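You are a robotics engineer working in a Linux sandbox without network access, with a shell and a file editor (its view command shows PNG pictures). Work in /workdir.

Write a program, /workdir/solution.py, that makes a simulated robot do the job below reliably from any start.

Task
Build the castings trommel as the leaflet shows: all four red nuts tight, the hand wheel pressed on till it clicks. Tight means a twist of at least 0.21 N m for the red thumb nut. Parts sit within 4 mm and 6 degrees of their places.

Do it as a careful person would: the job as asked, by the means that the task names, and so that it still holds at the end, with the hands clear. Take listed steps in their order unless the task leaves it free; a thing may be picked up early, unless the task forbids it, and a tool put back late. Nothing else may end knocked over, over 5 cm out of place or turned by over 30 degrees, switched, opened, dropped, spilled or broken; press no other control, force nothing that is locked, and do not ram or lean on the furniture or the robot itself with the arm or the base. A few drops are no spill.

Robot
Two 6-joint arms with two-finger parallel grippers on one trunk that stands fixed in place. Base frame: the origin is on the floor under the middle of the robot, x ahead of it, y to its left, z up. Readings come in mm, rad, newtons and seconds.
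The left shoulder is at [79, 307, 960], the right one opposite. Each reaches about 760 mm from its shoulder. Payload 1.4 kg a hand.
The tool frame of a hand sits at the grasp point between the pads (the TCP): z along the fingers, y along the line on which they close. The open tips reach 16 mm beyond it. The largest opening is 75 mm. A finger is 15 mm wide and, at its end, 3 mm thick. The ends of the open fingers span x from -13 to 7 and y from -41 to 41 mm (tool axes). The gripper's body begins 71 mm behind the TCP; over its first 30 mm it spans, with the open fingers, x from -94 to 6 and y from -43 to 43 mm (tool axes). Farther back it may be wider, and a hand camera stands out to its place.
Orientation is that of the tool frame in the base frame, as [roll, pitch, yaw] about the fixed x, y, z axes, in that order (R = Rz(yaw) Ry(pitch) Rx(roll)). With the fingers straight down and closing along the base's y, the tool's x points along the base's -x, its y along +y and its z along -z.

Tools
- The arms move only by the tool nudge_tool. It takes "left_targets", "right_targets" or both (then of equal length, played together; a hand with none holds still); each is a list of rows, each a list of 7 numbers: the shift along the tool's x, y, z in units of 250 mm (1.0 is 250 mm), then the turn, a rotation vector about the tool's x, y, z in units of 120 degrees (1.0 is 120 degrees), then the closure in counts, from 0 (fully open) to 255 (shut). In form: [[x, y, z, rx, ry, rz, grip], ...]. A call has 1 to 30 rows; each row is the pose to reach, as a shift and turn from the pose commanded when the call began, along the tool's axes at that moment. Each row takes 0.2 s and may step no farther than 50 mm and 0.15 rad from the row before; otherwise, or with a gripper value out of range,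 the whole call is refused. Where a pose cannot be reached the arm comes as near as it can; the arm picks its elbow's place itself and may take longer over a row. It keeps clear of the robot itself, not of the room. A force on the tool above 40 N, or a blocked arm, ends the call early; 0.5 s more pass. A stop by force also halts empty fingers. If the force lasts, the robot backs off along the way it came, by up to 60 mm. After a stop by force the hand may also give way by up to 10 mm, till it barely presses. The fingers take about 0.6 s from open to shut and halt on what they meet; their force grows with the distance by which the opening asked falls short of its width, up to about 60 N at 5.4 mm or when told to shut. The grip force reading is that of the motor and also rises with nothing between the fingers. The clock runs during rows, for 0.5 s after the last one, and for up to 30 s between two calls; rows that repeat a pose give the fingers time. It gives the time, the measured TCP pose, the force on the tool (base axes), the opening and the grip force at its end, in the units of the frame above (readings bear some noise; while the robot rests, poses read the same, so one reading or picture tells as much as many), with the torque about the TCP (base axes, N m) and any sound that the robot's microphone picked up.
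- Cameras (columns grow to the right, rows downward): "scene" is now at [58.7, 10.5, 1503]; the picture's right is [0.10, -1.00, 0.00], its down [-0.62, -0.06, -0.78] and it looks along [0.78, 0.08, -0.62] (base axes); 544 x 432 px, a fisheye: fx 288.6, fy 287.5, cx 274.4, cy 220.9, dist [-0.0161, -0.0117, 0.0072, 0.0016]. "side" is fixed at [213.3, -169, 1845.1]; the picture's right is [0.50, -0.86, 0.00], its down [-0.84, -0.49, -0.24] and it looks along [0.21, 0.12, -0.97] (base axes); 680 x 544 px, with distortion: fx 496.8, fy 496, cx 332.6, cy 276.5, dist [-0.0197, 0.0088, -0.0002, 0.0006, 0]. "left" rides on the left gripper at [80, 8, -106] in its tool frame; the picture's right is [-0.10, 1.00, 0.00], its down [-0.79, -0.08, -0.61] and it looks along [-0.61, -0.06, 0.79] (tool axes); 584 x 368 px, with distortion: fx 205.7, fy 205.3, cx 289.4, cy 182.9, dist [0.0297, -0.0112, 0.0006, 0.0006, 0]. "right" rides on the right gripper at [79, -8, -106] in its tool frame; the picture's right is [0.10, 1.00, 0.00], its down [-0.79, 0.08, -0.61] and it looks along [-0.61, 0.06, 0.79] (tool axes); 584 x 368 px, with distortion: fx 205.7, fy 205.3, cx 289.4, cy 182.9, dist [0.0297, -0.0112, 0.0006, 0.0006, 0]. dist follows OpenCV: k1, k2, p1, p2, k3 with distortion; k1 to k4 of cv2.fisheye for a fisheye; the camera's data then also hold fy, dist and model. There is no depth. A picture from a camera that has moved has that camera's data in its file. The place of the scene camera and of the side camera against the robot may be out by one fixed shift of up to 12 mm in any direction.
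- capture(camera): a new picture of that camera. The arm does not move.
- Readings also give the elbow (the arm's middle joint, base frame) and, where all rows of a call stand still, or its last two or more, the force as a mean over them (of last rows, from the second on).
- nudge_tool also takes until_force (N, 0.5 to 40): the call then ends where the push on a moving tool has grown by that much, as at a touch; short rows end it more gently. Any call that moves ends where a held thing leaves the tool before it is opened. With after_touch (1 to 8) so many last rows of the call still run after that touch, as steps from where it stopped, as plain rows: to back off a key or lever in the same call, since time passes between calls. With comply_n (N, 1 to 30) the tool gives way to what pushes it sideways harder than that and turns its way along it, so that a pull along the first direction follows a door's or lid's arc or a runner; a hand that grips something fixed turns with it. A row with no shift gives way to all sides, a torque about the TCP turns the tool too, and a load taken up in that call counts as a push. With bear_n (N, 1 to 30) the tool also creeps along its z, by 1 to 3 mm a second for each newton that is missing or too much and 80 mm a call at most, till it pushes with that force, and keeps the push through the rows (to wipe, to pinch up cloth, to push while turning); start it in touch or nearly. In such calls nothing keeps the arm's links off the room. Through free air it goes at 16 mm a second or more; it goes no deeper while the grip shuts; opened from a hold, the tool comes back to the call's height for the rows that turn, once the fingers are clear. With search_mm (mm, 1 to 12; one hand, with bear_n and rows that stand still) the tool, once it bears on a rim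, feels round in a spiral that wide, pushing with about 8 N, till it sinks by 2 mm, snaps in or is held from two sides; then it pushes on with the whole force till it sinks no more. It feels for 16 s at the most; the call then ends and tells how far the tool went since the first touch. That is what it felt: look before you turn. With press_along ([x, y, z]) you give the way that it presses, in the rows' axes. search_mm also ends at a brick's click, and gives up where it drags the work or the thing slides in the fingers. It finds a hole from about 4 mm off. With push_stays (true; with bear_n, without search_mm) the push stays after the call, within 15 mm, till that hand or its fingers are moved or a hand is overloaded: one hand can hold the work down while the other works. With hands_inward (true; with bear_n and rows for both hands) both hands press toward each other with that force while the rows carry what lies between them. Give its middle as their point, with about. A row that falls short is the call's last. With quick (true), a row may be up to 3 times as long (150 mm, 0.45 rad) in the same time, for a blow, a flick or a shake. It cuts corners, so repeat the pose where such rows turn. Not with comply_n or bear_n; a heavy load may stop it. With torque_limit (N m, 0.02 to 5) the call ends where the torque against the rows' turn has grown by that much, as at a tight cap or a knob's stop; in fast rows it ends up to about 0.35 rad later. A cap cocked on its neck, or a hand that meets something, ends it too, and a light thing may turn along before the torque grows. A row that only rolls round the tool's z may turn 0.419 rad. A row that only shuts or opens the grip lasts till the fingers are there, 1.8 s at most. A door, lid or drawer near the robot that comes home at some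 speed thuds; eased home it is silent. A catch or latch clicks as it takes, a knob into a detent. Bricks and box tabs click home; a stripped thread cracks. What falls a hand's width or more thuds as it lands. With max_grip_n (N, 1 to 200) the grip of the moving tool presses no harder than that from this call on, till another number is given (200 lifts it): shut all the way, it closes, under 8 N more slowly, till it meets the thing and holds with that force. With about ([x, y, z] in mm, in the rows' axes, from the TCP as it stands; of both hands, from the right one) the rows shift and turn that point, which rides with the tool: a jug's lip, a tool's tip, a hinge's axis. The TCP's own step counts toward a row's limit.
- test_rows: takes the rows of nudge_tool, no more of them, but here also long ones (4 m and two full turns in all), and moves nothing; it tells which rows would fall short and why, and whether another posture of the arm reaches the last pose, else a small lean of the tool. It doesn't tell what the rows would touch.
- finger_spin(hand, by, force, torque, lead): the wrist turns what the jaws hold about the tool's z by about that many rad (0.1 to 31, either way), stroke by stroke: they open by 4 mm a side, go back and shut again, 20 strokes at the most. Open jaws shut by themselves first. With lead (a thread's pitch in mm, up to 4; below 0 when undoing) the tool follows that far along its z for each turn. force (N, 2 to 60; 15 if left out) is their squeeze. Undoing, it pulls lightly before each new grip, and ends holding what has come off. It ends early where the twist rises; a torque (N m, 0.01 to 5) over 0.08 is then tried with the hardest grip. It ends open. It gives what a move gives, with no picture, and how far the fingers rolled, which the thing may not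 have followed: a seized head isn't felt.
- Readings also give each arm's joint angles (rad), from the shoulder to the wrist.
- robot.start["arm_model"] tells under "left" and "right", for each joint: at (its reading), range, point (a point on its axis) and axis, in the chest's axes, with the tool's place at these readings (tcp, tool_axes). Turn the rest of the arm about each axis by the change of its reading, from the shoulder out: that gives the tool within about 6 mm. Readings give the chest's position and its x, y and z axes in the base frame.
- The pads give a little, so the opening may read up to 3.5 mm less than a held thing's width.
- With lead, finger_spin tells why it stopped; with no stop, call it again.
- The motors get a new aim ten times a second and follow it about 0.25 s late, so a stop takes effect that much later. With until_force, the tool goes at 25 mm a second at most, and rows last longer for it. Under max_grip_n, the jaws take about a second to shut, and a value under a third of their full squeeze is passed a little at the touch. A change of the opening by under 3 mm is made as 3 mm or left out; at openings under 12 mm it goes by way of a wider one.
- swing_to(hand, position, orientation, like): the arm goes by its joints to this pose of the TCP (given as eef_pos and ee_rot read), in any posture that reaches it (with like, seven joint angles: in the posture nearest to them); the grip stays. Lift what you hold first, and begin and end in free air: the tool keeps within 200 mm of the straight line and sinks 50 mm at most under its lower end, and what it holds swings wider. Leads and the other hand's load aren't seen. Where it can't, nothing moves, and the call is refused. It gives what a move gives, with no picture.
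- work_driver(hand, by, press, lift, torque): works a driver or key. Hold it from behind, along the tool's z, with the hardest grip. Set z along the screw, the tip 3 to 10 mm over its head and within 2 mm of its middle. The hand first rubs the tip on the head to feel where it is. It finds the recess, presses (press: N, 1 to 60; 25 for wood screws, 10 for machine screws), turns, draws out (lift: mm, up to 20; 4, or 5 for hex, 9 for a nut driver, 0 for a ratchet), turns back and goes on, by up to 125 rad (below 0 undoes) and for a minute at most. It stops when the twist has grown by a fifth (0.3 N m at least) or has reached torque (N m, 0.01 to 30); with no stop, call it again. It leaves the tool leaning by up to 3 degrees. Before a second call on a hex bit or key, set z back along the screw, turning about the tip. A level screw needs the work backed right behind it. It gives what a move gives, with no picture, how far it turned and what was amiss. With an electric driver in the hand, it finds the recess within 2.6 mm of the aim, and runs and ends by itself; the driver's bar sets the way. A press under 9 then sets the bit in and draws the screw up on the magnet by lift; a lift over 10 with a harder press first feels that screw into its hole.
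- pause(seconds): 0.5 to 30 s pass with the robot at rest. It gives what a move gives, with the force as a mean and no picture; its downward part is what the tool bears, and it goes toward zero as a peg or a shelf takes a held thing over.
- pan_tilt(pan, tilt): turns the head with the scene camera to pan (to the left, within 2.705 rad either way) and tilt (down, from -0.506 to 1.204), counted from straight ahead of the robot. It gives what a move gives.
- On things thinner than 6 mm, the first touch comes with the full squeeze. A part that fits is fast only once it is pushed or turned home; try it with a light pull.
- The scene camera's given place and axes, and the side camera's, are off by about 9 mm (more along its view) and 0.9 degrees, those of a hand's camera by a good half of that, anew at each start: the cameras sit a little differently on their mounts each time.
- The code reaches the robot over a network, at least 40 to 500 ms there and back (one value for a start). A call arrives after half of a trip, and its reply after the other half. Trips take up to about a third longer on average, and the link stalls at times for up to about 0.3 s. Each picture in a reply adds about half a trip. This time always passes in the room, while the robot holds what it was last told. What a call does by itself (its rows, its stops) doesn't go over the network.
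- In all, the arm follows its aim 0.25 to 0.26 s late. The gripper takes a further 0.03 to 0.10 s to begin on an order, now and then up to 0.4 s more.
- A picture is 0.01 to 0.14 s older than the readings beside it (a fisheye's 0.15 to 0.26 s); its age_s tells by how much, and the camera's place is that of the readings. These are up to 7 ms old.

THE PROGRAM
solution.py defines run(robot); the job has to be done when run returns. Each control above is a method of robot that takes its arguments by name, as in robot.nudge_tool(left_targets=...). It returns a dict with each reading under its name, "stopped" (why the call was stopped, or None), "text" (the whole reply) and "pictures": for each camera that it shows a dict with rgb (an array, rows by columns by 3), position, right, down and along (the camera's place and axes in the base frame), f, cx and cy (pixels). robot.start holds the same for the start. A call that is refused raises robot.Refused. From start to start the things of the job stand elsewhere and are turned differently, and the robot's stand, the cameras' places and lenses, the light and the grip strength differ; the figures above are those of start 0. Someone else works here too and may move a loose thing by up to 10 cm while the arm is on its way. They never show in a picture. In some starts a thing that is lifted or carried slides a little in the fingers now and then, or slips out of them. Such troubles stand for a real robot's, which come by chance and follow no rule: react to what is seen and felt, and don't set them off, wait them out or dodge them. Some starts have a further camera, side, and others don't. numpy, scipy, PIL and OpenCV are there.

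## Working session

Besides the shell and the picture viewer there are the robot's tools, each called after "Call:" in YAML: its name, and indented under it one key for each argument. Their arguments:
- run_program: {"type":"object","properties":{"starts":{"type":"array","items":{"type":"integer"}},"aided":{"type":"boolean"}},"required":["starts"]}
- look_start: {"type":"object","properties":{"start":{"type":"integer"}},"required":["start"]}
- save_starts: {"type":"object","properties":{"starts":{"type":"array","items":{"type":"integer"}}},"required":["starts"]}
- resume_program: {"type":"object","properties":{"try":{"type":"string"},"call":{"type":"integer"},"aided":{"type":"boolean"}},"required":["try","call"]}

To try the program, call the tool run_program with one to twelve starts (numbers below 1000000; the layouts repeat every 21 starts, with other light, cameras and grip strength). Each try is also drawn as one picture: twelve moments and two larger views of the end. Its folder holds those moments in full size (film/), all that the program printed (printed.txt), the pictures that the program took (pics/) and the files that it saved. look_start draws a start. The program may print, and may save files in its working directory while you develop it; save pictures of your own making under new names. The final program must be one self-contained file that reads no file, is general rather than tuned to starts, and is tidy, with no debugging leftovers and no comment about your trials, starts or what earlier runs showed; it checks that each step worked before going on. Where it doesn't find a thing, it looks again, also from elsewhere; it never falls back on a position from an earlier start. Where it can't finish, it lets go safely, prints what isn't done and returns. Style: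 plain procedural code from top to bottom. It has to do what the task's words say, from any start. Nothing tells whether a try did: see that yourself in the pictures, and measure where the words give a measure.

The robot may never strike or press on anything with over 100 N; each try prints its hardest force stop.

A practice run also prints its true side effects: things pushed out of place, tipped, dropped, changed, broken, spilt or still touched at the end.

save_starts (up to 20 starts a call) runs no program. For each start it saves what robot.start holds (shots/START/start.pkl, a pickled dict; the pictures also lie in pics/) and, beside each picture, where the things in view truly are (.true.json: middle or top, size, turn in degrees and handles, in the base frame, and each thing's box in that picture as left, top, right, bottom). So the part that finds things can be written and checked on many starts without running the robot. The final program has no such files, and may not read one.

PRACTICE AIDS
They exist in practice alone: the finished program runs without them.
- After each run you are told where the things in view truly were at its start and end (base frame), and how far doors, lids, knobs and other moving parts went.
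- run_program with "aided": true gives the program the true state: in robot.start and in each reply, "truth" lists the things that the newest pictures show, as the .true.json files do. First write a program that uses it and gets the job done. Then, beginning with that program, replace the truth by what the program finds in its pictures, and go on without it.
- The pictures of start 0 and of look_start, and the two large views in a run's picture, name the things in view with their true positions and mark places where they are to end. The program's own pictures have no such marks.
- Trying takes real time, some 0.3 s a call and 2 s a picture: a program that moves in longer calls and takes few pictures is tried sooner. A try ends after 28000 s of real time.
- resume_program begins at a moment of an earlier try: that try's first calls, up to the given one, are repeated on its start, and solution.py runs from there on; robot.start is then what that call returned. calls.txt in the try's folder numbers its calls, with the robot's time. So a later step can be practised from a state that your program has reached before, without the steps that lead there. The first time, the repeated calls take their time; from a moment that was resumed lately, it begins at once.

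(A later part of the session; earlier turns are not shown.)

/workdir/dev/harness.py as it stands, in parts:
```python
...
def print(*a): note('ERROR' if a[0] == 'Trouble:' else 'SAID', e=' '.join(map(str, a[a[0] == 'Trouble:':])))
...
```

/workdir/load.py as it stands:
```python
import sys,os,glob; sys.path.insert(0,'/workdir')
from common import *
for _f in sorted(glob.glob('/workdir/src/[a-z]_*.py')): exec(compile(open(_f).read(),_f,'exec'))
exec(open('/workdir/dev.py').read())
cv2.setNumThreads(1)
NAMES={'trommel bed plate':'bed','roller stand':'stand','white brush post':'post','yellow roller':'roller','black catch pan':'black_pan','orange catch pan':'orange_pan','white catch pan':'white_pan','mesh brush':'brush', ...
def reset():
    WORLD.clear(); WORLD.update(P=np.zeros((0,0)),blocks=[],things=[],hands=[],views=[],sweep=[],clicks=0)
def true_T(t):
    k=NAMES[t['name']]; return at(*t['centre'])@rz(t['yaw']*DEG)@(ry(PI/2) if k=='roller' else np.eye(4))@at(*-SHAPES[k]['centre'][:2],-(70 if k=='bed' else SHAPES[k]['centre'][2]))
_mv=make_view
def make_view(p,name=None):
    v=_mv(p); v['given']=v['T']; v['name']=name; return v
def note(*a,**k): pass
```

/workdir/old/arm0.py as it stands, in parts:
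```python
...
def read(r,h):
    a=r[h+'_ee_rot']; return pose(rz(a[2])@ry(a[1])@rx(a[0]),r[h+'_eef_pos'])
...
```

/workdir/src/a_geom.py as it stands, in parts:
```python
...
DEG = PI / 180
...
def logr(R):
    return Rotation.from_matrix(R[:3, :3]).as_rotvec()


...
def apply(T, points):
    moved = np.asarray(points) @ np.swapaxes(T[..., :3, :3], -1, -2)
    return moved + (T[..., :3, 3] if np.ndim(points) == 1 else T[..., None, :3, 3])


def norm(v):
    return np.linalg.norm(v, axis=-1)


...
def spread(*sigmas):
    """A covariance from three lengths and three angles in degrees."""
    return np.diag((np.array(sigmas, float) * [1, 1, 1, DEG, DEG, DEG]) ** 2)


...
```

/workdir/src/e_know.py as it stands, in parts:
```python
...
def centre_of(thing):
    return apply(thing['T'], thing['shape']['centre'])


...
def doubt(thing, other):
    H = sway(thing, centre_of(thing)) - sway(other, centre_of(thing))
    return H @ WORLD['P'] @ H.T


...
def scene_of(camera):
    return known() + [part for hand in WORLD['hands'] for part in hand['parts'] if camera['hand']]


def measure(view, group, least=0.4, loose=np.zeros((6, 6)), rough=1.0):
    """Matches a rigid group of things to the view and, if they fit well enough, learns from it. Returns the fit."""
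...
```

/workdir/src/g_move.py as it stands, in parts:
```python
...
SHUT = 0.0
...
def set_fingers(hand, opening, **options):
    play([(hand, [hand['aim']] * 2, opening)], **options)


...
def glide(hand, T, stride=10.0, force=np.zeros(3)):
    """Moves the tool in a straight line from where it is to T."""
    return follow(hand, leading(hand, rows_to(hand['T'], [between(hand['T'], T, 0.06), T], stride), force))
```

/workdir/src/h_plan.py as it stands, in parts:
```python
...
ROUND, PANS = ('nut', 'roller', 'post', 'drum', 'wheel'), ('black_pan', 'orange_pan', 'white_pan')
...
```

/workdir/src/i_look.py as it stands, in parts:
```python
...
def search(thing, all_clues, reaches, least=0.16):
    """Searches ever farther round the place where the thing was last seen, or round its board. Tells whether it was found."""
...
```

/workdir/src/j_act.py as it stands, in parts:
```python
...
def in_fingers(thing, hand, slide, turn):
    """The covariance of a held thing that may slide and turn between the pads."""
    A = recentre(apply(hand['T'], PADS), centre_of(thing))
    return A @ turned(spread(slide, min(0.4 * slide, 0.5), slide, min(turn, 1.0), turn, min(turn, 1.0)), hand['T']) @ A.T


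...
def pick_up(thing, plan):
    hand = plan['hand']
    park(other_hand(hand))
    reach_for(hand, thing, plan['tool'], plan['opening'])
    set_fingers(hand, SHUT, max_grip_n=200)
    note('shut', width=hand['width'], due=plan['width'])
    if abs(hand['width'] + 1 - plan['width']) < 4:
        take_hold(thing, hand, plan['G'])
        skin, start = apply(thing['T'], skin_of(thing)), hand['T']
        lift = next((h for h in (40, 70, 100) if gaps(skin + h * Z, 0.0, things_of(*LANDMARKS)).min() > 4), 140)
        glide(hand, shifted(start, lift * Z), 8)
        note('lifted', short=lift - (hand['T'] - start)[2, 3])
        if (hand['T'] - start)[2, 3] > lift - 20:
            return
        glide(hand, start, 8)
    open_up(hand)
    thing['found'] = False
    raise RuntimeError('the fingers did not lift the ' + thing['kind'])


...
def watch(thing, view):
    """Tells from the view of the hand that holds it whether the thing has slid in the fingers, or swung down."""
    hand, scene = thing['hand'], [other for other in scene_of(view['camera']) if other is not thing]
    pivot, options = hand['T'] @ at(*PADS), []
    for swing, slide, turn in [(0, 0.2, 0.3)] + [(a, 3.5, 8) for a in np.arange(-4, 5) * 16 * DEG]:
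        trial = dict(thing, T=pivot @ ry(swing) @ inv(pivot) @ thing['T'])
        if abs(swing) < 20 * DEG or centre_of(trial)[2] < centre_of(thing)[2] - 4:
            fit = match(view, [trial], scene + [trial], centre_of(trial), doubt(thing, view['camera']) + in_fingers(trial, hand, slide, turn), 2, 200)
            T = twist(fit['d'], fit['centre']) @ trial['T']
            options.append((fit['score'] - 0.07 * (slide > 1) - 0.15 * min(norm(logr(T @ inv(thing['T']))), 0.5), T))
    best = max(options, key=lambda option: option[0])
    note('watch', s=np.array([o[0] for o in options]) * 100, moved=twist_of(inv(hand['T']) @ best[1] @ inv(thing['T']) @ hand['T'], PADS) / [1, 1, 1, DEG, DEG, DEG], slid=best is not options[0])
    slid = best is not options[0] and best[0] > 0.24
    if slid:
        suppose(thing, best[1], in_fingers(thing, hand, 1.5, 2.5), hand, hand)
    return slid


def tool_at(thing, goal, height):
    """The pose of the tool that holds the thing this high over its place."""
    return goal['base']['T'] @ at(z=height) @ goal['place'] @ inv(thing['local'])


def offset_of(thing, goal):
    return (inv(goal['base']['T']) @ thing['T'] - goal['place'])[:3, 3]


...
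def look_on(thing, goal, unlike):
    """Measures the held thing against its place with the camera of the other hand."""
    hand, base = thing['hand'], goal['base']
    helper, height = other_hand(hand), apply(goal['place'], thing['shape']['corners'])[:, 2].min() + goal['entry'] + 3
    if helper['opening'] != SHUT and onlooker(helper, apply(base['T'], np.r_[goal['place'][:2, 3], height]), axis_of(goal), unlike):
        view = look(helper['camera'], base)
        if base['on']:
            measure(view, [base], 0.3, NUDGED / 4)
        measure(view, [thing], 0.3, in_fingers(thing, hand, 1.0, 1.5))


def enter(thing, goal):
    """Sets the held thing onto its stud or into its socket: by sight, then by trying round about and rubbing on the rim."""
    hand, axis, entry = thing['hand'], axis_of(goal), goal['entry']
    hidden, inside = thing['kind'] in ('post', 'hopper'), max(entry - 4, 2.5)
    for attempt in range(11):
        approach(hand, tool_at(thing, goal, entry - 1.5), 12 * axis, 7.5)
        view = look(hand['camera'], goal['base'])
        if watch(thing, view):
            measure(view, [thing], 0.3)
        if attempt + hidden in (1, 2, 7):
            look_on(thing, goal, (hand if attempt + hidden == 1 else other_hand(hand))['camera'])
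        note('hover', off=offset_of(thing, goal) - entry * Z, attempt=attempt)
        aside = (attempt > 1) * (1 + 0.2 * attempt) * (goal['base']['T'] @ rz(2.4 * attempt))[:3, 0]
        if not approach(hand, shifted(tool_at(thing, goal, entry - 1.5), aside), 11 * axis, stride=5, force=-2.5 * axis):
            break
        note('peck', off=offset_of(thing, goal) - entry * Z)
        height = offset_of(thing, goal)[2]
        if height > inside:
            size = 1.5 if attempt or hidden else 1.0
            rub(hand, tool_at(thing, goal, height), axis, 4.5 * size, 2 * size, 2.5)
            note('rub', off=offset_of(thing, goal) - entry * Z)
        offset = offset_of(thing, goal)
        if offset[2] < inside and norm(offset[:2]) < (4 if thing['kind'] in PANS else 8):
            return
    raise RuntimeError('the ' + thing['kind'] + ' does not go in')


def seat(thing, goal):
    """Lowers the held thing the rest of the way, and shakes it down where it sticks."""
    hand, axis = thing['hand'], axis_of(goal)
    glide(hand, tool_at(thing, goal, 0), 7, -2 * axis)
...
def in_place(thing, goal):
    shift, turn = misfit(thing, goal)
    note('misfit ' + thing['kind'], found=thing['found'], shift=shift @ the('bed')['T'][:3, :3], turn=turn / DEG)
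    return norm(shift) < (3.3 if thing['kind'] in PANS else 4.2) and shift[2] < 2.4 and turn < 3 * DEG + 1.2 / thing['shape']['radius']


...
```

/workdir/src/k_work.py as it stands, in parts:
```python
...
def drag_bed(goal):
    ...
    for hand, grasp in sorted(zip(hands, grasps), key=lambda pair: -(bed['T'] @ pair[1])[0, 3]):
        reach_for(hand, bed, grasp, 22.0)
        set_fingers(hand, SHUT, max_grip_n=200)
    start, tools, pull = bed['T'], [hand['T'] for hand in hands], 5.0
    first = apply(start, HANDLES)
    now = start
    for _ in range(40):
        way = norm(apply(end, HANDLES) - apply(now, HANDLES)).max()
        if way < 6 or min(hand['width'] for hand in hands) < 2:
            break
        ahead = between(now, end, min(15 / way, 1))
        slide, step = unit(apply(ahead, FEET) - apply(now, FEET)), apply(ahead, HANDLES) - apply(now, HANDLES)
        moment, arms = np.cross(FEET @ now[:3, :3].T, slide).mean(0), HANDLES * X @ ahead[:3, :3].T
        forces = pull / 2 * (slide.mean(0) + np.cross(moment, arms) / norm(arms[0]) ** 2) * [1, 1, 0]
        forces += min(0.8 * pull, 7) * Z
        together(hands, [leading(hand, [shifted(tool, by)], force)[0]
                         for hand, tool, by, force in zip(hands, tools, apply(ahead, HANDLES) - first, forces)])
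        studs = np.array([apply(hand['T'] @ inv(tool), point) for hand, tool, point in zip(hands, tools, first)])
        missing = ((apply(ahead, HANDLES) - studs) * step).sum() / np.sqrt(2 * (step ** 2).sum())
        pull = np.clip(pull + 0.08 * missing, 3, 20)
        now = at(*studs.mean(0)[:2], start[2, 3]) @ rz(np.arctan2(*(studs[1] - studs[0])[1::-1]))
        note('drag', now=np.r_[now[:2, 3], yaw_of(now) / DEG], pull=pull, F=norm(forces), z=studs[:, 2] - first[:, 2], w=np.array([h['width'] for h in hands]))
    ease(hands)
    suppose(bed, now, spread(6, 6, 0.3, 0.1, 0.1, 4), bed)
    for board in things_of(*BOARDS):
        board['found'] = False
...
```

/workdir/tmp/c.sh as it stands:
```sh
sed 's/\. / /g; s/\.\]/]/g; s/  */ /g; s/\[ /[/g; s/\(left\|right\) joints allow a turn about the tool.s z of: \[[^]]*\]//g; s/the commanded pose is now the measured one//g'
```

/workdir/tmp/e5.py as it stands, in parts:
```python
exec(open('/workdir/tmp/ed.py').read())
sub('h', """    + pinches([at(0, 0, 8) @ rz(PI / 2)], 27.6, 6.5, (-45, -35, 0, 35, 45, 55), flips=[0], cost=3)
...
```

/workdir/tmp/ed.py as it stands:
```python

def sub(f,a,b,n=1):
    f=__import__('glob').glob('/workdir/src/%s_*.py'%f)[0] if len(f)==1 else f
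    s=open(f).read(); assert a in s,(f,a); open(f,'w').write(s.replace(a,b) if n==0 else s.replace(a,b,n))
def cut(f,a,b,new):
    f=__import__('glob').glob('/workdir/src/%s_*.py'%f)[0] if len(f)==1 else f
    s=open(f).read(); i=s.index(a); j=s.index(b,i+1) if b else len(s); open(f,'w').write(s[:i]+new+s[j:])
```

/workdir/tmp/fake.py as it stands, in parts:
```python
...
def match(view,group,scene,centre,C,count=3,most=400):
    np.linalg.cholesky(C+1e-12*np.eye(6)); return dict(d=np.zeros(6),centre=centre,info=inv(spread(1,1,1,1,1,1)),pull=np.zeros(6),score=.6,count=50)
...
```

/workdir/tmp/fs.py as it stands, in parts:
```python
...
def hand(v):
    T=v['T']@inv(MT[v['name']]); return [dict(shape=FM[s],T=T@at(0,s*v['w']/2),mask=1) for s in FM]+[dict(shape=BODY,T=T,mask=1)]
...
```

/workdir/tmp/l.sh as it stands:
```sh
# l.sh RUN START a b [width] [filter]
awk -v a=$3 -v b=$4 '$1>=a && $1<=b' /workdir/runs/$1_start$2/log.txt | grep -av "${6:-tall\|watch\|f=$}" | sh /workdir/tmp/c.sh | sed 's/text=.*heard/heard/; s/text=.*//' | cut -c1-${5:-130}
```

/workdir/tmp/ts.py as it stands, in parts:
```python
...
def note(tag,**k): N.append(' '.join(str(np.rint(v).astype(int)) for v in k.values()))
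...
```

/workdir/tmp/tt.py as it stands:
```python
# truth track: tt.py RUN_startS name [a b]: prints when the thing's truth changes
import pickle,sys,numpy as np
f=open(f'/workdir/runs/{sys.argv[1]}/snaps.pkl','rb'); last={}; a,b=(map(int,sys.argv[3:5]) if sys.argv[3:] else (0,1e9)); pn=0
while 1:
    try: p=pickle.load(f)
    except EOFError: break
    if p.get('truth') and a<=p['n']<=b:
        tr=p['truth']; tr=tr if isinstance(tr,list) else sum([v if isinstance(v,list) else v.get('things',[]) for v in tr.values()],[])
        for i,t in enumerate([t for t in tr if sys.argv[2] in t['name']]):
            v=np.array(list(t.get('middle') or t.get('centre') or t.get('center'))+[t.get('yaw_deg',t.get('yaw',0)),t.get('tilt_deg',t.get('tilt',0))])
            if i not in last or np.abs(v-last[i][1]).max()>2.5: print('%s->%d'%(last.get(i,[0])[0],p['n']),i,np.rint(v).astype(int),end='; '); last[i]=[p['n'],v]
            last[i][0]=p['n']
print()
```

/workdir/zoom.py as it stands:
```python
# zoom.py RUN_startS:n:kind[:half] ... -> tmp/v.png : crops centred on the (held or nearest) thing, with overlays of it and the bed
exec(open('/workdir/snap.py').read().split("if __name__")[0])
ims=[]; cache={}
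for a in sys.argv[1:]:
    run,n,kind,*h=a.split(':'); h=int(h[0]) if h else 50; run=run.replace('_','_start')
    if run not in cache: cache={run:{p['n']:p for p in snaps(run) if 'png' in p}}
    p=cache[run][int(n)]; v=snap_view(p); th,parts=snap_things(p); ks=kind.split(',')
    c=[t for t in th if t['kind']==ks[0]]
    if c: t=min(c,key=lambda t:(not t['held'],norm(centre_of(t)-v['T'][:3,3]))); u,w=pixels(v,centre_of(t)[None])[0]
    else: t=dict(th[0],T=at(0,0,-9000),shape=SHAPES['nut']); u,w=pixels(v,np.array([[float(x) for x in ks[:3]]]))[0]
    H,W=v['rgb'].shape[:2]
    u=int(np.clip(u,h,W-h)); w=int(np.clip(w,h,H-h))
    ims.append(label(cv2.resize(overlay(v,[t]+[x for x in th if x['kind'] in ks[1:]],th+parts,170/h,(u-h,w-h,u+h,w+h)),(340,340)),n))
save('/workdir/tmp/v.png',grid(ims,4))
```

```bash
cd /workdir && export OMP_NUM_THREADS=1; cat > tmp/ds.py <<'E'
import re,glob,sys,collections
R=collections.defaultdict(list)
for d in sum([sorted(glob.glob('/workdir/runs/%s*'%r)) for r in sys.argv[1:]],[]):
    kind=None;cur=None
    for l in open(d+'/log.txt',errors='ignore'):
        m=re.search(r'plan (\w+) hand',l)
        if m and m[1]!='strokes': kind=m[1]
        m=re.search(r'(\d+) +\d+ (down|shaken) off=\[(.*)\]',l)
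        if m:
            z=float(m[3].split()[2])
            if m[2]=='down': cur=[z]; R[kind[-3:] if 'pan' in kind else kind].append(cur); w=d[-4:]+':'+m[1]
            else: cur.append(z)
        if 'ERROR' in l and cur: cur.append('X'+w); cur=None
        if '==' in l or 'plan strokes' in l: cur=None
for k,v in R.items():
    v.sort(key=lambda c:-c[0]); print(k,len(v),' '.join('/'.join(map(str,c)) for i,c in enumerate(v) if i<9 or isinstance(c[-1],str)))
E
python3 tmp/ds.py 014 015
```

```text
stand 49 5.5/0.6 5.4/1.4 5.4/-0.1 5.4/0.4 5.2/1.6 5.2/1.0 5.0/0.9 5.0/2.2/1.0 4.9/0.6 1.9/2.0/1.4/X1077:128
nut 86 6.0/4.9/4.0/2.4/X1076:571 5.5/4.5/3.5/2.6/X1076:722 1.9/0.1 1.7/0.1 1.6/0.7 1.5/0.0 1.5/1.0 1.4 1.4 0.1/X1076:608 -0.0/X1050:174 -0.3/X1068:706
roller 81 13.1/13.0/1.6 13.0/2.0/1.9 12.6/1.3 12.5/2.0/1.7 12.5/1.3 12.4/12.2/1.1 12.2/0.8 12.2/1.5 12.1/1.8
pan 55 3.3/3.0/1.8/X1073:369 3.0/1.9/2.2/X1076:392 2.6/2.0/1.7 2.3/2.6/0.2 2.2/0.6 2.1/0.9 1.6/0.9 1.6/0.8 1.5/0.6 -4.2/X1088:471
post 36 1.0 0.9 0.9 0.9 0.9 0.8 0.7 0.7 0.6
brush 20 18.6/17.2/14.6/2.6 17.2/15.4/15.2/13.0 17.1/15.2/13.8/10.4 17.0/15.0/14.2/13.5 16.6/15.1/13.9/11.1 16.3/14.7/13.3/10.8/X1073:557 3.8/3.7/4.1/2.5 1.4 1.3 1.2/X1073:585
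drum 18 2.1/1.7 2.0/0.3 1.9/0.7 1.9/2.3/1.5 1.9/1.4 1.8/1.6 1.8/0.8 1.4 1.3
hopper 18 18.3/17.8/18.1/17.2/X1080:804 1.1 1.0 0.9 0.7 0.6 0.6 0.4 0.4
wheel 17 2.2/1.1 2.1/1.2 1.7/0.2 1.5 1.3 1.3 1.1 1.0 1.0 0.9/X1073:874 -0.1/X1073:820
```

```bash
cd /workdir && export OMP_NUM_THREADS=1; sh tmp/l.sh 015 1076 551 580 150 'tall\|f=$' | grep -av "route\|hang"; python3 tmp/tt.py 015_start1076 nut 545 600 | cut -c1-600
```

```text
 551 1245 plan nut hand=right cost=0.71 k=12 spot=False
 554 1255 .pic c=right f=right:0.55(1.2) bed:0.42(1.0) nut:0.71(2.0)
 556 1260 at grasp miss=[-0.2 -0.6 0.3]
 557 1262 shut width=28.10 due=27.60
 558 1264 lifted short=-2.83
 560 1268 watch s=[50.6 52.5 56.7 54.9] moved=[4.8 -0.2 -9.2 0.2 3.3 -0.2] slid=True
 560 1268 .pic c=right f=bed:0.69(0.6) nut:0.67(2.7)
 562 1270 watch s=[62.4 15.3 51.8 49.7 51.4 45.3] moved=[0.4 -0 -0.6 0.1 0.2 -0 ] slid=False
 562 1270 hover off=[0.8 0.9 2 ] attempt=0
 562 1270 .pic c=right f=bed:0.58(0.9)
 563 1274 peck off=[0.1 -0.4 -3 ]
 564 1281 rub off=[0.9 0.3 -3.7]
 566 1284 watch s=[68.4 14.1 12.9 56.9 60.7 58.8] moved=[-0.1 -0.1 0.1 -0 0.1 0.1] slid=False
 566 1284 .pic c=right f=bed:0.56(0.4)
 568 1288 hover off=[0.4 0.5 5.3] attempt=1
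 568 1288 .pic c=left f=bed:0.57(0.9) nut:0.27(8.8)
 569 1292 peck off=[-0.1 -1.3 -4.2]
 571 1297 down off=[1.6 1.7 6 ]
 572 1302 shaken off=[1.2 0.4 4.9]
 573 1307 shaken off=[1.3 0.4 4 ]
 574 1311 shaken off=[1.2 -0.7 2.4]
 577 1315 .pic c=right f=bed:0.58(1.9) nut:0.10(4.6)
 579 1318 .pic c=right f=bed:0.53(1.6) nut:0.29(4.8)
0->545 0 [ 420   47  774 -158    0]; 
```

```bash
cd /workdir; cat > tmp/sl.py <<'E'
import re,glob,sys
for d in sum([sorted(glob.glob('/workdir/runs/%s*'%r)) for r in sys.argv[1:]],[]):
    kind=None;last=''
    for l in open(d+'/log.txt',errors='ignore'):
        m=re.search(r'plan (\w+) hand=\w+ cost=\S+ k=(\d+)',l)
        if m: kind=m[1]+m[2]
        if re.search('lifted|peck|rub|press|shaken',l): last=l.split()[2]
        if 'slid=True' in l: print(d[-4:],l.split()[0],kind,last,re.sub(r'\s+',' ',l[l.index('s=['):l.index('slid')]))
E
python3 tmp/sl.py 014 015 | sh tmp/c.sh
```

```text
1053 512 black_pan107 shaken s=[35.9 59.3 60.6 60.5] moved=[-12.1 -0.1 0.6 -1.2 0.5 -0.4] 
1053 639 brush87 rub s=[40.8 33.3 34.3 41.2 28.9 30.4 25.2] moved=[-1.8 -0.2 -10.5 1 11 0.7] 
1054 452 brush127 peck s=[44.7 25.6 24.1 41.8 45.6 44.7 21.3] moved=[-4.6 -0.1 -1.3 -0.5 18 -1.1] 
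1060 457 orange_pan94 peck s=[48.7 52.4 52.2 52.2] moved=[-1.2 -0.6 1.2 -0.5 -0.9 -0.3] 
1060 532 brush127 peck s=[31.1 28.4 27.7 47.3 47 50.2 25.7] moved=[-4.2 0.1 -1.1 0.2 16.2 -0.6] 
1063 436 roller7 peck s=[41.5 35.4 43.3 35.6] moved=[0.5 0.1 -0.7 -0 -1.4 -0.4] 
1063 490 orange_pan94 peck s=[42.4 38.5 43.6 38 ] moved=[-2.7 -0.3 2.2 -0.4 -1.3 -0.1] 
1068 701 nut4 rub s=[37.2 37.3 25.6 24.3] moved=[0.7 0.2 -0.3 -1.4 -7.3 0.5] 
1069 642 hopper20 rub s=[33.8 27.9 38.1 42.5] moved=[-2.9 -0.3 0.9 -0.5 14.5 0.6] 
1069 646 hopper20 rub s=[38.6 29.9 44.4 47.3] moved=[-0.8 0 -2.8 0.4 12.5 -0.7] 
1069 650 hopper20 rub s=[26.9 41.6 44.9 44.7] moved=[-0.4 -0.2 -2.2 0.3 11.4 0.5] 
1069 666 hopper20 rub s=[20.8 22.1 20.4 17.8] moved=[2.3 0.1 -1.9 -0.1 7.4 0.7] 
1072 369 roller16 lifted s=[31 22.4 50.2 48.9] moved=[3.6 -0.3 -0.7 0.6 14.2 -1.5] 
1073 550 brush127 lifted s=[35.4 30.1 29.4 42.6 43.8 30.1 20.2] moved=[-3.2 -0.3 -2.4 -0.4 17.6 -0.7] 
1076 436 orange_pan95 lifted s=[17.9 36.8 36.5 36.6] moved=[-1.1 -0.3 0.6 0.3 14.4 -0.8] 
1076 560 nut12 lifted s=[50.6 52.5 56.7 54.9] moved=[4.8 -0.2 -9.2 0.2 3.3 -0.2] 
1077 406 roller15 lifted s=[49.7 51.5 51 51.2] moved=[2.7 0 -4.5 -0.1 8.8 0 ] 
1079 405 roller11 lifted s=[62.5 66.2 65.4 65 ] moved=[-0.1 -0 0.8 5.9 -7.7 1.7] 
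1079 438 roller15 lifted s=[13 29.1 6.5 2.1] moved=[-5.3 -0.4 -1.3 0.6 -60.9 0.1] 
1080 802 hopper19 lifted s=[36.6 33.3 36.3 37 ] moved=[-2.5 -0.1 2.4 -0.9 0.9 -1 ] 
1083 430 brush18 lifted s=[51.1 43.6 43.6 52.3] moved=[5.5 -0.2 0.1 -0.7 16.5 -0.3] 
1086 279 nut5 rub s=[34.4 30.8 35.2 34.3] moved=[1 1 0.1 1.6 -4.6 -0.5] 
1086 287 nut5 rub s=[38.2 35.1 40.2 33.1] moved=[3.6 -1 -3.5 0.3 -18.1 -0.2] 
1086 639 brush127 lifted s=[38.3 32.3 31.6 54.4 52.4 52.6 23.9] moved=[-3.9 0.2 -0.9 -0.3 15.5 -0.1] 
1087 507 post7 lifted s=[37.4 42.8 42.6 37.8] moved=[4.4 0.3 6.2 -0.2 -0.2 0.2] 
1087 533 post7 lifted s=[48.2 53.7 53.8 53.7] moved=[5.8 0.4 7.3 -0.5 0.2 0.6] 
1088 448 white_pan34 peck s=[25.2 15.1 17 27.1] moved=[6.6 -0 4.3 -1 -2 0.2] 
1088 451 white_pan34 peck s=[15.8 16.7 29.1 25.4] moved=[5 -0.9 1.1 0.7 1.3 -1.2] 
1088 454 white_pan34 peck s=[26.5 24.3 33.4 33.7] moved=[4.7 -0.9 0.4 0.1 -0.5 -0.2] 
1088 457 white_pan34 peck s=[20.9 22.2 20.2 24.2] moved=[4.1 -0.4 3.5 -0.9 0.4 -1.5] 
1088 460 white_pan34 peck s=[28.2 20 29.5 28.3] moved=[2.7 0.8 3.6 -2.3 2 -0.3] 
1088 463 white_pan34 peck s=[23.6 23.6 28.4 27.4 26.9] moved=[10.7 -0.6 3.9 0.9 -4.7 0.5] 
1088 469 white_pan34 peck s=[35 22.1 13.9 28.2 31.8 37 34.5] moved=[5.9 -0 -0.7 0.9 -2.6 0.1] 
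1088 515 white_pan34 peck s=[21.5 16.6 31.2 30 ] moved=[6.1 -2 4.6 -2.7 1.3 -1.1] 
1088 518 white_pan34 peck s=[24.9 17.2 33.9 24.3] moved=[5.5 -1.7 -0.5 0.2 3.5 -0.5] 
1088 521 white_pan34 peck s=[21.4 18.1 27.5 27.2] moved=[4.2 -1 0.6 -3 3.3 -0.5] 
1088 530 white_pan34 peck s=[7.2 7.3 7.4 3.7] moved=[-5 1.3 -2.9 0.4 0.8 2.6] 
1089 520 brush127 lifted s=[34.6 31.7 28.7 37.1 48.8 35 18.8] moved=[-4.2 0 -1.4 -0 16.1 -0.5] 
1089 680 drum3 lifted s=[28.2 43.9 42.6 42.4] moved=[3.9 0 5.4 -2.9 3.1 0.8] 
```

```bash
cd /workdir && export OMP_NUM_THREADS=1; cat tmp/t2.py | head -30; python3 zoom.py 015_1076:554:nut:40 015_1076:560:nut:40 015_1076:568:nut:50 015_1077:567:nut:40
```

```text
exec(open('/workdir/snap.py').read().split("if __name__")[0])
np.set_printoptions(precision=1,suppress=True,linewidth=200)
for a in sys.argv[1:]:
    run,n=a.split(':'); p={p['n']:p for p in snaps(run.replace('_','_start')) if 'png' in p}[int(n)]
    v=snap_view(p); th,_=snap_things(p); parts=[dict(kind='fing',shape=shape,T=T@at(0,side*w/2),mask=True,rim=-33) for T,w,*_ in p['hands'] for side,shape in zip((1,-1,1,-1,0),FINGERS+FINGER_ROOTS+[PALM])]
    t=[t for t in th if t['held']][0]; bed=[t for t in th if t['kind']=='bed'][0]
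    for s,r in((1.5,2),(5,3),(8,5),(5,15)):
        f=match(v,[t],th+parts,centre_of(t),spread(s,s,s,r,r,r)); print(a,s,r,'%.2f'%f['score'],f['d'][:3]@bed['T'][:3,:3],f['d'][3:]/DEG)
    print('cam in bed',apply(inv(bed['T']),v['T'][:3,3]),'thing',apply(inv(bed['T']),centre_of(t)),[np.r_[h[3][:3],h[3][6:16]/DEG,h[3][16:19],h[3][22:25]] for h in p['hands']][1])Traceback (most recent call last):
  File "/workdir/zoom.py", line 7, in <module>
    p=cache[run][int(n)]; v=snap_view(p); th,parts=snap_things(p); ks=kind.split(',')
      ~~~~~~~~~~^^^^^^^^
KeyError: 567
```

View /workdir/tmp/v.png

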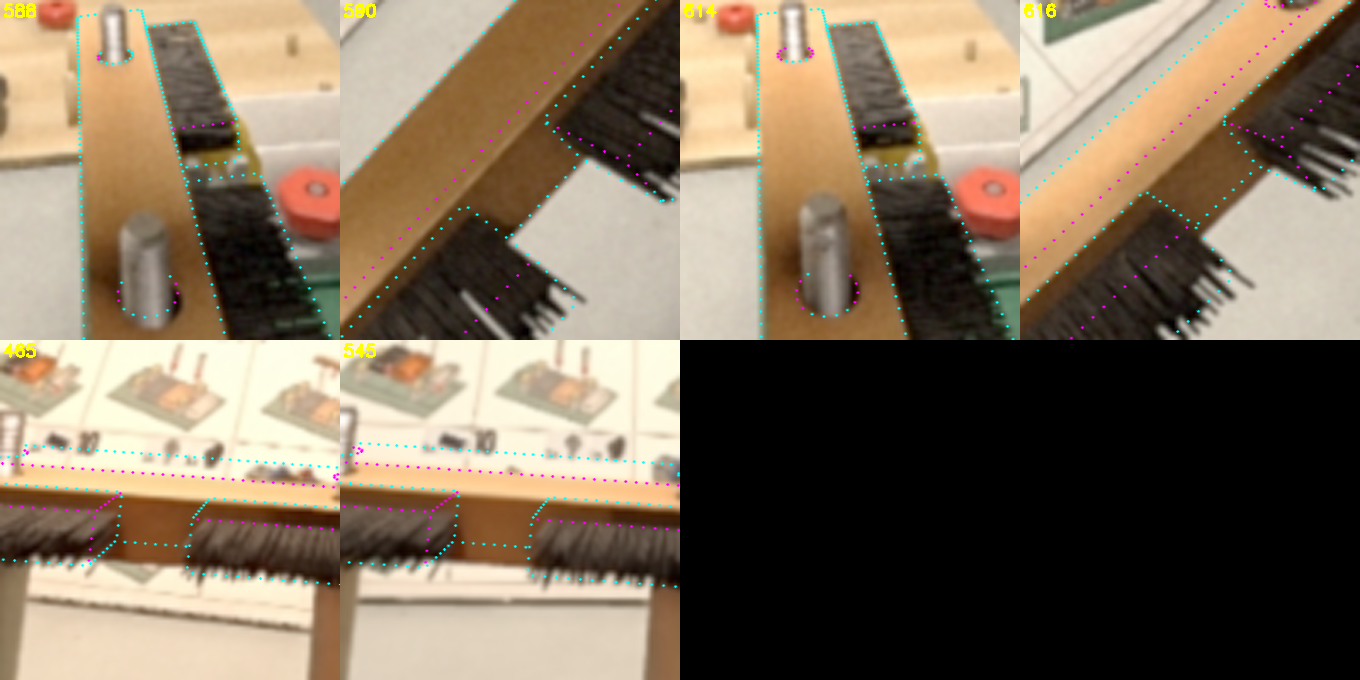

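```bash
cd /workdir && export OMP_NUM_THREADS=1; python3 zoom.py 015_1076:554:nut:40 015_1076:560:nut:40 015_1076:566:nut:40 015_1076:568:nut:50
```

```text
(no output)
```

View /workdir/tmp/v.png

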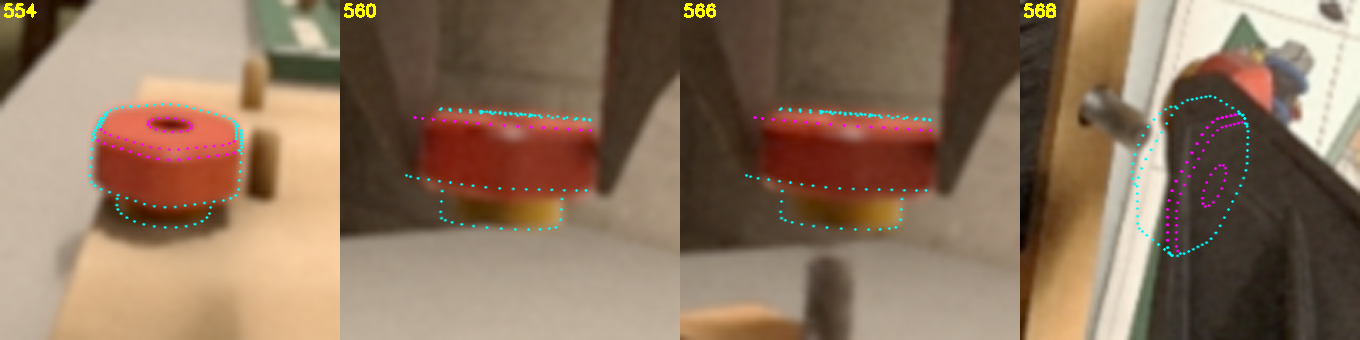

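```bash
cd /workdir && export OMP_NUM_THREADS=1; mkdir -p old/c10 && cp src/*.py old/c10/; cat > tmp/e1.py <<'E'
exec(open('/workdir/tmp/ed.py').read())
sub('j',"""            options.append((fit['score'] - 0.07 * (slide > 1) - 0.15 * min(norm(logr(T @ inv(thing['T']))), 0.5), T))
""","""            nearer = np.ptp(norm(np.array([pivot, T @ inv(thing['T']) @ pivot])[:, :3, 3] - view['T'][:3, 3]))
            unlikely = 0.07 * (slide > 1) + 0.15 * min(norm(logr(T @ inv(thing['T']))), 0.5) + 0.02 * max(nearer - 2.5, 0)
            options.append((fit['score'] - unlikely, T))
""")
sub('j',"""        measure(view, [thing], 0.3, in_fingers(thing, hand, 1.0, 1.5))
""","""        near, far = in_fingers(thing, hand, 1.0, 1.5), spread(5, 5, 4, 3, 3, 3)
        scores = [match(view, [thing], scene_of(helper['camera']), centre_of(thing), doubt(thing, helper['camera']) + C)['score'] for C in (near, far)]
        note('look on', s=np.array(scores) * 100)
        measure(view, [thing], 0.3, far if scores[1] > scores[0] + 0.15 else near)
""")
sub('j',"""    hidden, inside = thing['kind'] in ('post', 'hopper'), max(entry - 4, 2.5)""","""    hidden, inside = thing['kind'] in ('nut', 'post', 'hopper'), max(entry - 4, 2.5)""")
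sub('j',"""(4 if thing['kind'] in PANS else 8):
            return
""","""(4 if thing['kind'] in PANS else 8):
            if thing['kind'] not in ('nut', 'hopper'):
                return
            glide(hand, tool_at(thing, goal, 0), 7, -2 * axis)
            note('sunk', off=offset_of(thing, goal))
            if offset_of(thing, goal)[2] < 0.4 * entry:
                return
""")
sub('j',"""    return norm(shift) < (3.3 if thing['kind'] in PANS else 4.2) and shift[2] < 2.4 and turn < 3 * DEG + 1.2 / thing['shape']['radius']
""","""    if thing['kind'] == 'brush':
        # Its bristles blur the measure. The rods guide it, and the height of its nuts is checked later.
        shift, turn = shift / 2, turn / 2
    return norm(shift) < (3.3 if thing['kind'] in PANS else 4.2) and shift[2] < 2.4 and turn < 3 * DEG + 1.2 / thing['shape']['radius']
""")
sub('k',"""        if way < 6 or min(hand['width'] for hand in hands) < 2:
            break
""","""        if way < 6:
            break
""")
sub('k',"""        studs = np.array([apply(hand['T'] @ inv(tool)""","""        if min(hand['width'] for hand in hands) < 2:
            break
        studs = np.array([apply(hand['T'] @ inv(tool)""")
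sub('k',"""        set_fingers(hand, SHUT, max_grip_n=200)
    start, tools""","""        set_fingers(hand, SHUT, max_grip_n=200)
        if hand['width'] < 2:
            raise RuntimeError('the fingers missed a stud of the bed')
    start, tools""")
E
python3 tmp/e1.py; cat tmp/ts.py tmp/par2.sh; nproc; sh tmp/l.sh 015 1089 40 56 140 | grep -a "drag\|!!"
```

```text
exec(open('/workdir/tmp/rp.py').read())
import time
N=[]
def note(tag,**k): N.append(' '.join(str(np.rint(v).astype(int)) for v in k.values()))
for run in sys.argv[1:]:
    R=Replay(run); WORLD.clear(); wake_up(R); t0=time.time(); N.clear()
    try: take_stock()
    except Exception as e: print(run,repr(e),N); continue
    print(run,*N,errors(R),'%.0fs'%(time.time()-t0),flush=True)
    if ':' not in run: WORLD['views']=[]; pickle.dump({k:v for k,v in WORLD.items() if k!='robot'},open('tmp/d%s.pkl'%run,'wb'))
# par2.sh script args... : splits the args over two processes
export OMP_NUM_THREADS=1 OPENBLAS_NUM_THREADS=1; s=$1; shift
[ $# = 0 ] && set -- $(seq 0 20) 013:7 013:8 013:10 013:15 013:18 013:19 013:33 013:54 013:75 013:117 013:180 013:201 010:37 010:58 010:96 010:138 010:159 012:243
n=$(( ($#+1)/2 )); a=$(echo "$@" | cut -d' ' -f1-$n); b=$(echo "$@" | cut -s -d' ' -f$((n+1))-)
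(python3 $s $a > tmp/o1.txt 2>&1 & python3 $s $b > tmp/o2.txt 2>&1; wait); cat tmp/o1.txt tmp/o2.txt
1
 40 111 drag now=[532.5 108.2 175.7] pull=8.25 F=[9.5 9.4] z=[0.8 1.5] w=[7.2 7 ]
 41 112 drag now=[529.9 106.8 -179.6] pull=8.79 F=[10.3 10.1] z=[0.8 1.3] w=[7.2 7 ]
 42 114 drag now=[527.1 106.5 -174.8] pull=9.32 F=[10.9 10.8] z=[0.9 1.5] w=[7.2 7.2]
 43 115 drag now=[524 105.9 -169.5] pull=9.76 F=[11.3 11.2] z=[-0.2 1.7] w=[7.4 7.2]
 44 117 drag now=[520.9 107.2 -163.6] pull=10.11 F=[11.7 11.5] z=[-0.1 1.2] w=[7.4 7.2]
 45 118 drag now=[517.9 108.5 -157.8] pull=10.49 F=[11.9 11.7] z=[0.5 1.5] w=[7.4 7.2]
 46 120 drag now=[514.6 110.8 -152 ] pull=10.85 F=[12.2 12 ] z=[-0.9 1.8] w=[7.2 7 ]
 47 122 drag now=[511.5 113.4 -145.6] pull=11.17 F=[12.5 12.3] z=[-0.1 2.1] w=[7.4 7.2]
 48 123 drag now=[509.6 117.9 -141.8] pull=11.81 F=[12.7 12.6] z=[-0.7 1.9] w=[7.4 7.2]
 49 125 drag now=[506.4 122.7 -136.9] pull=12.38 F=[13.2 13.1] z=[-0.9 2.1] w=[7.4 7.2]
 50 126 drag now=[505.2 124.5 -134.7] pull=13.35 F=[13.6 13.6] z=[-1.1 2.6] w=[7.4 7.2]
 51 128 drag now=[503 126.2 -131.7] pull=14.20 F=[14.4 14.5] z=[-0.8 2.6] w=[7.4 7 ]
 52 129 drag now=[501.8 127.8 -128.4] pull=14.96 F=[15.1 15.2] z=[-0.7 3.3] w=[7.4 7.2]
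 53 131 drag now=[499.7 129.8 -124 ] pull=15.59 F=[15.7 15.9] z=[-1.1 3.1] w=[7.4 7 ]
 54 133 !! nudge_tool stopped=stopped in row 3 (right hand): the arm was blocked;  
 54 133 drag now=[496.4 130.9 -121.5] pull=16.40 F=[16.1 16.5] z=[0.1 0.3] w=[7.4 7.2]
 55 137 !! nudge_tool stopped=stopped in row 13 (right hand): the held thing left the tool;  
 55 137 drag now=[542.6 106.3 -79.9] pull=10.88 F=[16.7 17.2] z=[0.6 73 ] w=[7.4 0 ]
```

```bash
cd /workdir && for f in runs/01[345]_start*/log.txt; do grep -a -A1 '!! nudge' $f | grep -a -B1 ' drag now' | grep -a '!!' | cut -c1-110 | sed "s|^|${f:5:13} |"; done; cat tmp/rp.py | head -60
```

```text
013_start10/l   52   145 !! nudge_tool stopped=stopped in row 3 (left hand): the arm was blocked; the commanded pose is now 
013_start10/l   57   155 !! nudge_tool stopped=stopped in row 4 (left hand): the arm was blocked; the commanded pose is now 
013_start10/l   58   160 !! nudge_tool stopped=stopped in row 21 (left hand): the arm was blocked; the commanded pose is now
013_start10/l   59   165 !! nudge_tool stopped=stopped in row 20 (left hand): the arm was blocked; the commanded pose is now
013_start10/l   60   170 !! nudge_tool stopped=stopped in row 20 (left hand): the arm was blocked; the commanded pose is now
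013_start10/l   61   175 !! nudge_tool stopped=stopped in row 21 (left hand): the arm was blocked; the commanded pose is now
013_start10/l   62   180 !! nudge_tool stopped=stopped in row 21 (left hand): the arm was blocked; the commanded pose is now
013_start10/l   63   185 !! nudge_tool stopped=stopped in row 21 (left hand): the arm was blocked; the commanded pose is now
013_start10/l   64   190 !! nudge_tool stopped=stopped in row 20 (left hand): the arm was blocked; the commanded pose is now
013_start10/l   65   195 !! nudge_tool stopped=stopped in row 21 (left hand): the arm was blocked; the commanded pose is now
013_start10/l   66   200 !! nudge_tool stopped=stopped in row 16 (left hand): the arm was blocked; the commanded pose is now
013_start10/l   67   205 !! nudge_tool stopped=stopped in row 20 (left hand): the arm was blocked; the commanded pose is now
013_start10/l   68   210 !! nudge_tool stopped=stopped in row 19 (left hand): the arm was blocked; the commanded pose is now
013_start18/l   48   132 !! nudge_tool stopped=stopped in row 4 (left hand): the arm was blocked; the commanded pose is now 
013_start18/l   49   137 !! nudge_tool stopped=stopped in row 20 (left hand): the arm was blocked; the commanded pose is now
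013_start18/l   50   142 !! nudge_tool stopped=stopped in row 18 (left hand): the arm was blocked; the commanded pose is now
013_start18/l   51   147 !! nudge_tool stopped=stopped in row 18 (left hand): the arm was blocked; the commanded pose is now
013_start18/l   52   151 !! nudge_tool stopped=stopped in row 17 (left hand): the held thing left the tool; the commanded po
013_start18/l   74   196 !! nudge_tool stopped=stopped in row 3 (left hand): the arm was blocked; the commanded pose is now 
013_start18/l   75   200 !! nudge_tool stopped=stopped in row 11 (left hand): the arm was blocked; the commanded pose is now
013_start7/lo   53   130 !! nudge_tool stopped=stopped in row 4 (right hand): the arm was blocked; the commanded pose is now
013_start7/lo   56   136 !! nudge_tool stopped=stopped in row 5 (right hand): the arm was blocked; the commanded pose is now
013_start7/lo   57   140 !! nudge_tool stopped=stopped in row 14 (right hand): the arm was blocked; the commanded pose is no
013_start7/lo   59   146 !! nudge_tool stopped=stopped in row 5 (left hand): the force on the tool passed its limit at 40 N 
013_start7/lo   60   150 !! nudge_tool stopped=stopped in row 18 (right hand): the arm was blocked; the commanded pose is no
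013_start7/lo   61   155 !! nudge_tool stopped=stopped in row 16 (right hand): the arm was blocked; the commanded pose is no
013_start7/lo   62   159 !! nudge_tool stopped=stopped in row 16 (left hand): the arm was blocked; the commanded pose is now
013_start7/lo   63   163 !! nudge_tool stopped=stopped in row 15 (right hand): the arm was blocked; the commanded pose is no
013_start7/lo   64   167 !! nudge_tool stopped=stopped in row 13 (right hand): the held thing left the tool; the commanded p
013_start8/lo   63   154 !! nudge_tool stopped=stopped in row 4 (right hand): the arm was blocked; the commanded pose is now
013_start8/lo   71   169 !! nudge_tool stopped=stopped in row 4 (left hand): the force on the tool passed its limit at 40 N 
013_start8/lo   73   174 !! nudge_tool stopped=stopped in row 3 (left hand): the force on the tool passed its limit at 40 N 
013_start8/lo   74   178 !! nudge_tool stopped=stopped in row 15 (left hand): the force on the tool passed its limit at 40 N
013_start8/lo   75   182 !! nudge_tool stopped=stopped in row 14 (left hand): the arm was blocked; the commanded pose is now
013_start8/lo   76   185 !! nudge_tool stopped=stopped in row 11 (left hand): the arm was blocked; the commanded pose is now
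014_start1057   66   162 !! nudge_tool stopped=stopped in row 3 (left hand): the arm was blocked; the commanded pose is now 
014_start1057   67   165 !! nudge_tool stopped=stopped in row 12 (left hand): the force on the tool passed its limit at 40 N
014_start1060   64   145 !! nudge_tool stopped=stopped in row 4 (right hand): the arm was blocked; the commanded pose is now
014_start1060   65   148 !! nudge_tool stopped=stopped in row 11 (right hand): the arm was blocked; the commanded pose is no
014_start1063   60   144 !! nudge_tool stopped=stopped in row 3 (left hand): the arm was blocked; the commanded pose is now 
014_start1063   61   148 !! nudge_tool stopped=stopped in row 13 (left hand): the arm was blocked; the commanded pose is now
014_start1063   62   151 !! nudge_tool stopped=stopped in row 9 (left hand): the arm was blocked; the commanded pose is now 
014_start1065   59   150 !! nudge_tool stopped=stopped in row 4 (right hand): the arm was blocked; the commanded pose is now
014_start1065   60   154 !! nudge_tool stopped=stopped in row 11 (right hand): the arm was blocked; the commanded pose is no
014_start1068   54   127 !! nudge_tool stopped=stopped in row 3 (left hand): the arm was blocked; the commanded pose is now 
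014_start1068   55   131 !! nudge_tool stopped=stopped in row 11 (right hand): the arm was blocked; the commanded pose is no
014_start1068   56   134 !! nudge_tool stopped=stopped in row 9 (right hand): the arm was blocked; the commanded pose is now
014_start1068   57   138 !! nudge_tool stopped=stopped in row 14 (left hand): the arm was blocked; the commanded pose is now
014_start1068   58   141 !! nudge_tool stopped=stopped in row 11 (right hand): the arm was blocked; the commanded pose is no
014_start1069   56   124 !! nudge_tool stopped=stopped in row 2 (right hand): the arm was blocked; the commanded pose is now
014_start1069   58   130 !! nudge_tool stopped=stopped in row 8 (right hand): the arm was blocked; the commanded pose is now
014_start1069   59   134 !! nudge_tool stopped=stopped in row 12 (left hand): the arm was blocked; the commanded pose is now
015_start1079   64   135 !! nudge_tool stopped=stopped in row 3 (left hand): the arm was blocked; the commanded pose is now 
015_start1079   66   140 !! nudge_tool stopped=stopped in row 6 (left hand): the arm was blocked; the commanded pose is now 
015_start1079   67   144 !! nudge_tool stopped=stopped in row 12 (left hand): the arm was blocked; the commanded pose is now
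015_start1079   68   147 !! nudge_tool stopped=stopped in row 11 (right hand): the arm was blocked; the commanded pose is no
015_start1080   79   167 !! nudge_tool stopped=stopped in row 3 (left hand): the arm was blocked; the commanded pose is now 
015_start1080   81   174 !! nudge_tool stopped=stopped in row 17 (right hand): the arm was blocked; the commanded pose is no
015_start1086   74   159 !! nudge_tool stopped=stopped in row 4 (right hand): the arm was blocked; the commanded pose is now
015_start1086   77   165 !! nudge_tool stopped=stopped in row 3 (right hand): the arm was blocked; the commanded pose is now
015_start1086   78   169 !! nudge_tool stopped=stopped in row 13 (right hand): the arm was blocked; the commanded pose is no
015_start1087   48    96 !! nudge_tool stopped=stopped in row 3 (right hand): the arm was blocked; the commanded pose is now
015_start1087   50   101 !! nudge_tool stopped=stopped in row 6 (right hand): the arm was blocked; the commanded pose is now
015_start1087   51   104 !! nudge_tool stopped=stopped in row 11 (right hand): the arm was blocked; the commanded pose is no
015_start1087   52   108 !! nudge_tool stopped=stopped in row 11 (left hand): the arm was blocked; the commanded pose is now
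015_start1088   52   112 !! nudge_tool stopped=stopped in row 3 (right hand): the arm was blocked; the commanded pose is now
015_start1088   53   115 !! nudge_tool stopped=stopped in row 10 (right hand): the arm was blocked; the commanded pose is no
015_start1088   54   118 !! nudge_tool stopped=stopped in row 9 (right hand): the arm was blocked; the commanded pose is now
015_start1088   56   125 !! nudge_tool stopped=stopped in row 18 (right hand): the arm was blocked; the commanded pose is no
015_start1089   54   133 !! nudge_tool stopped=stopped in row 3 (right hand): the arm was blocked; the commanded pose is now
015_start1089   55   137 !! nudge_tool stopped=stopped in row 13 (right hand): the held thing left the tool; the commanded p
# replay of recorded survey pictures: Replay('013:19'[, first call]) stands for the robot
exec(open('/workdir/load.py').read())
np.set_printoptions(precision=1,suppress=True,linewidth=200)
def records(run):
    f=open('/workdir/runs/%s/snaps.pkl'%run.replace(':','_start'),'rb'); out=[]
    while True:
        try: out.append(pickle.load(f))
        except Exception: return out
class Replay:
    class Refused(Exception): pass
    def __init__(s,run):
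        run,first=(run.split('@')+[0])[:2]; s.P=dict(scene=[],left=[],right=[])
        if ':' not in run: V,s.truth=survey_log(int(run))
        else:
            V=[]; tr={}
            for p in records(run):
                if 'call' in p and 't' in p['r']: r=p['r']
                if 'png' in p and p['n']>=int(first) and sum(v[0]!='scene' for v in V)<8:
                    V.append((p['name'],dict(p['pic'],rgb=cv2.imdecode(p['png'],1)),r)); tr.update({(t['name'],tuple(np.round(np.array(t['centre'])/5))):t for t in p.get('truth') or []})
            s.truth=list(tr.values())
        for c,p,r in V: s.P[c].append((p,r))
        s.start=s.now=V[0][2]
    def move(s,**k): return dict(s.now,stopped=None,text='')
    nudge_tool=pause=pan_tilt=move
    def capture(s,camera):
        p,r=s.P[camera][-1] if camera=='scene' else s.P[camera].pop(0)
        return dict(s.now,text='',pictures={camera:p})
def travel(hand,goal,opening=None):
    R=WORLD['robot']; R.now=R.P[hand['name']][0][1]; call('nudge_tool')
def park(hand): pass
SETS=[str(k) for k in range(21)]+['013:%d'%k for k in (7,8,10,15,18,19,33,54,75,117,180,201)]+['010:37','010:58','010:96','010:138','010:159','012:243']
def errors(R):
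    b=[t for t in R.truth if 'bed' in t['name']][0]; off=np.r_[the('bed')['T'][:2,3]-b['centre'][:2],0]; out=['bed %.0f %.0f %.0fd'%(*off[:2],wrap(yaw_of(the('bed')['T'])-b['yaw']*DEG)/DEG)]
    for t in WORLD['things'][3:]:
        cs=[np.array(x['centre'])+off for x in R.truth if NAMES.get(x['name'])==t['kind']]
        P=apply(t['T'],t['shape']['corners']); c=(P.min(0)+P.max(0))/2; k=2 if 'board' in t['kind'] else 3
        e=min([min(norm((c-x)[:k]),norm((centre_of(t)-x)[:k])) for x in cs]) if cs and t['kind']!='nut' else 0
        sc=max([r[0] for r in t.get('results') or [(1,)]])
        if e>9 or not t['found'] or sc<0.22 and 'board' not in t['kind']: out.append('%s s%.0f e%.0f%s'%(t['kind'][:5],100*sc,e,'?'*(not t['found'])))
    return ' | '.join(out)
```

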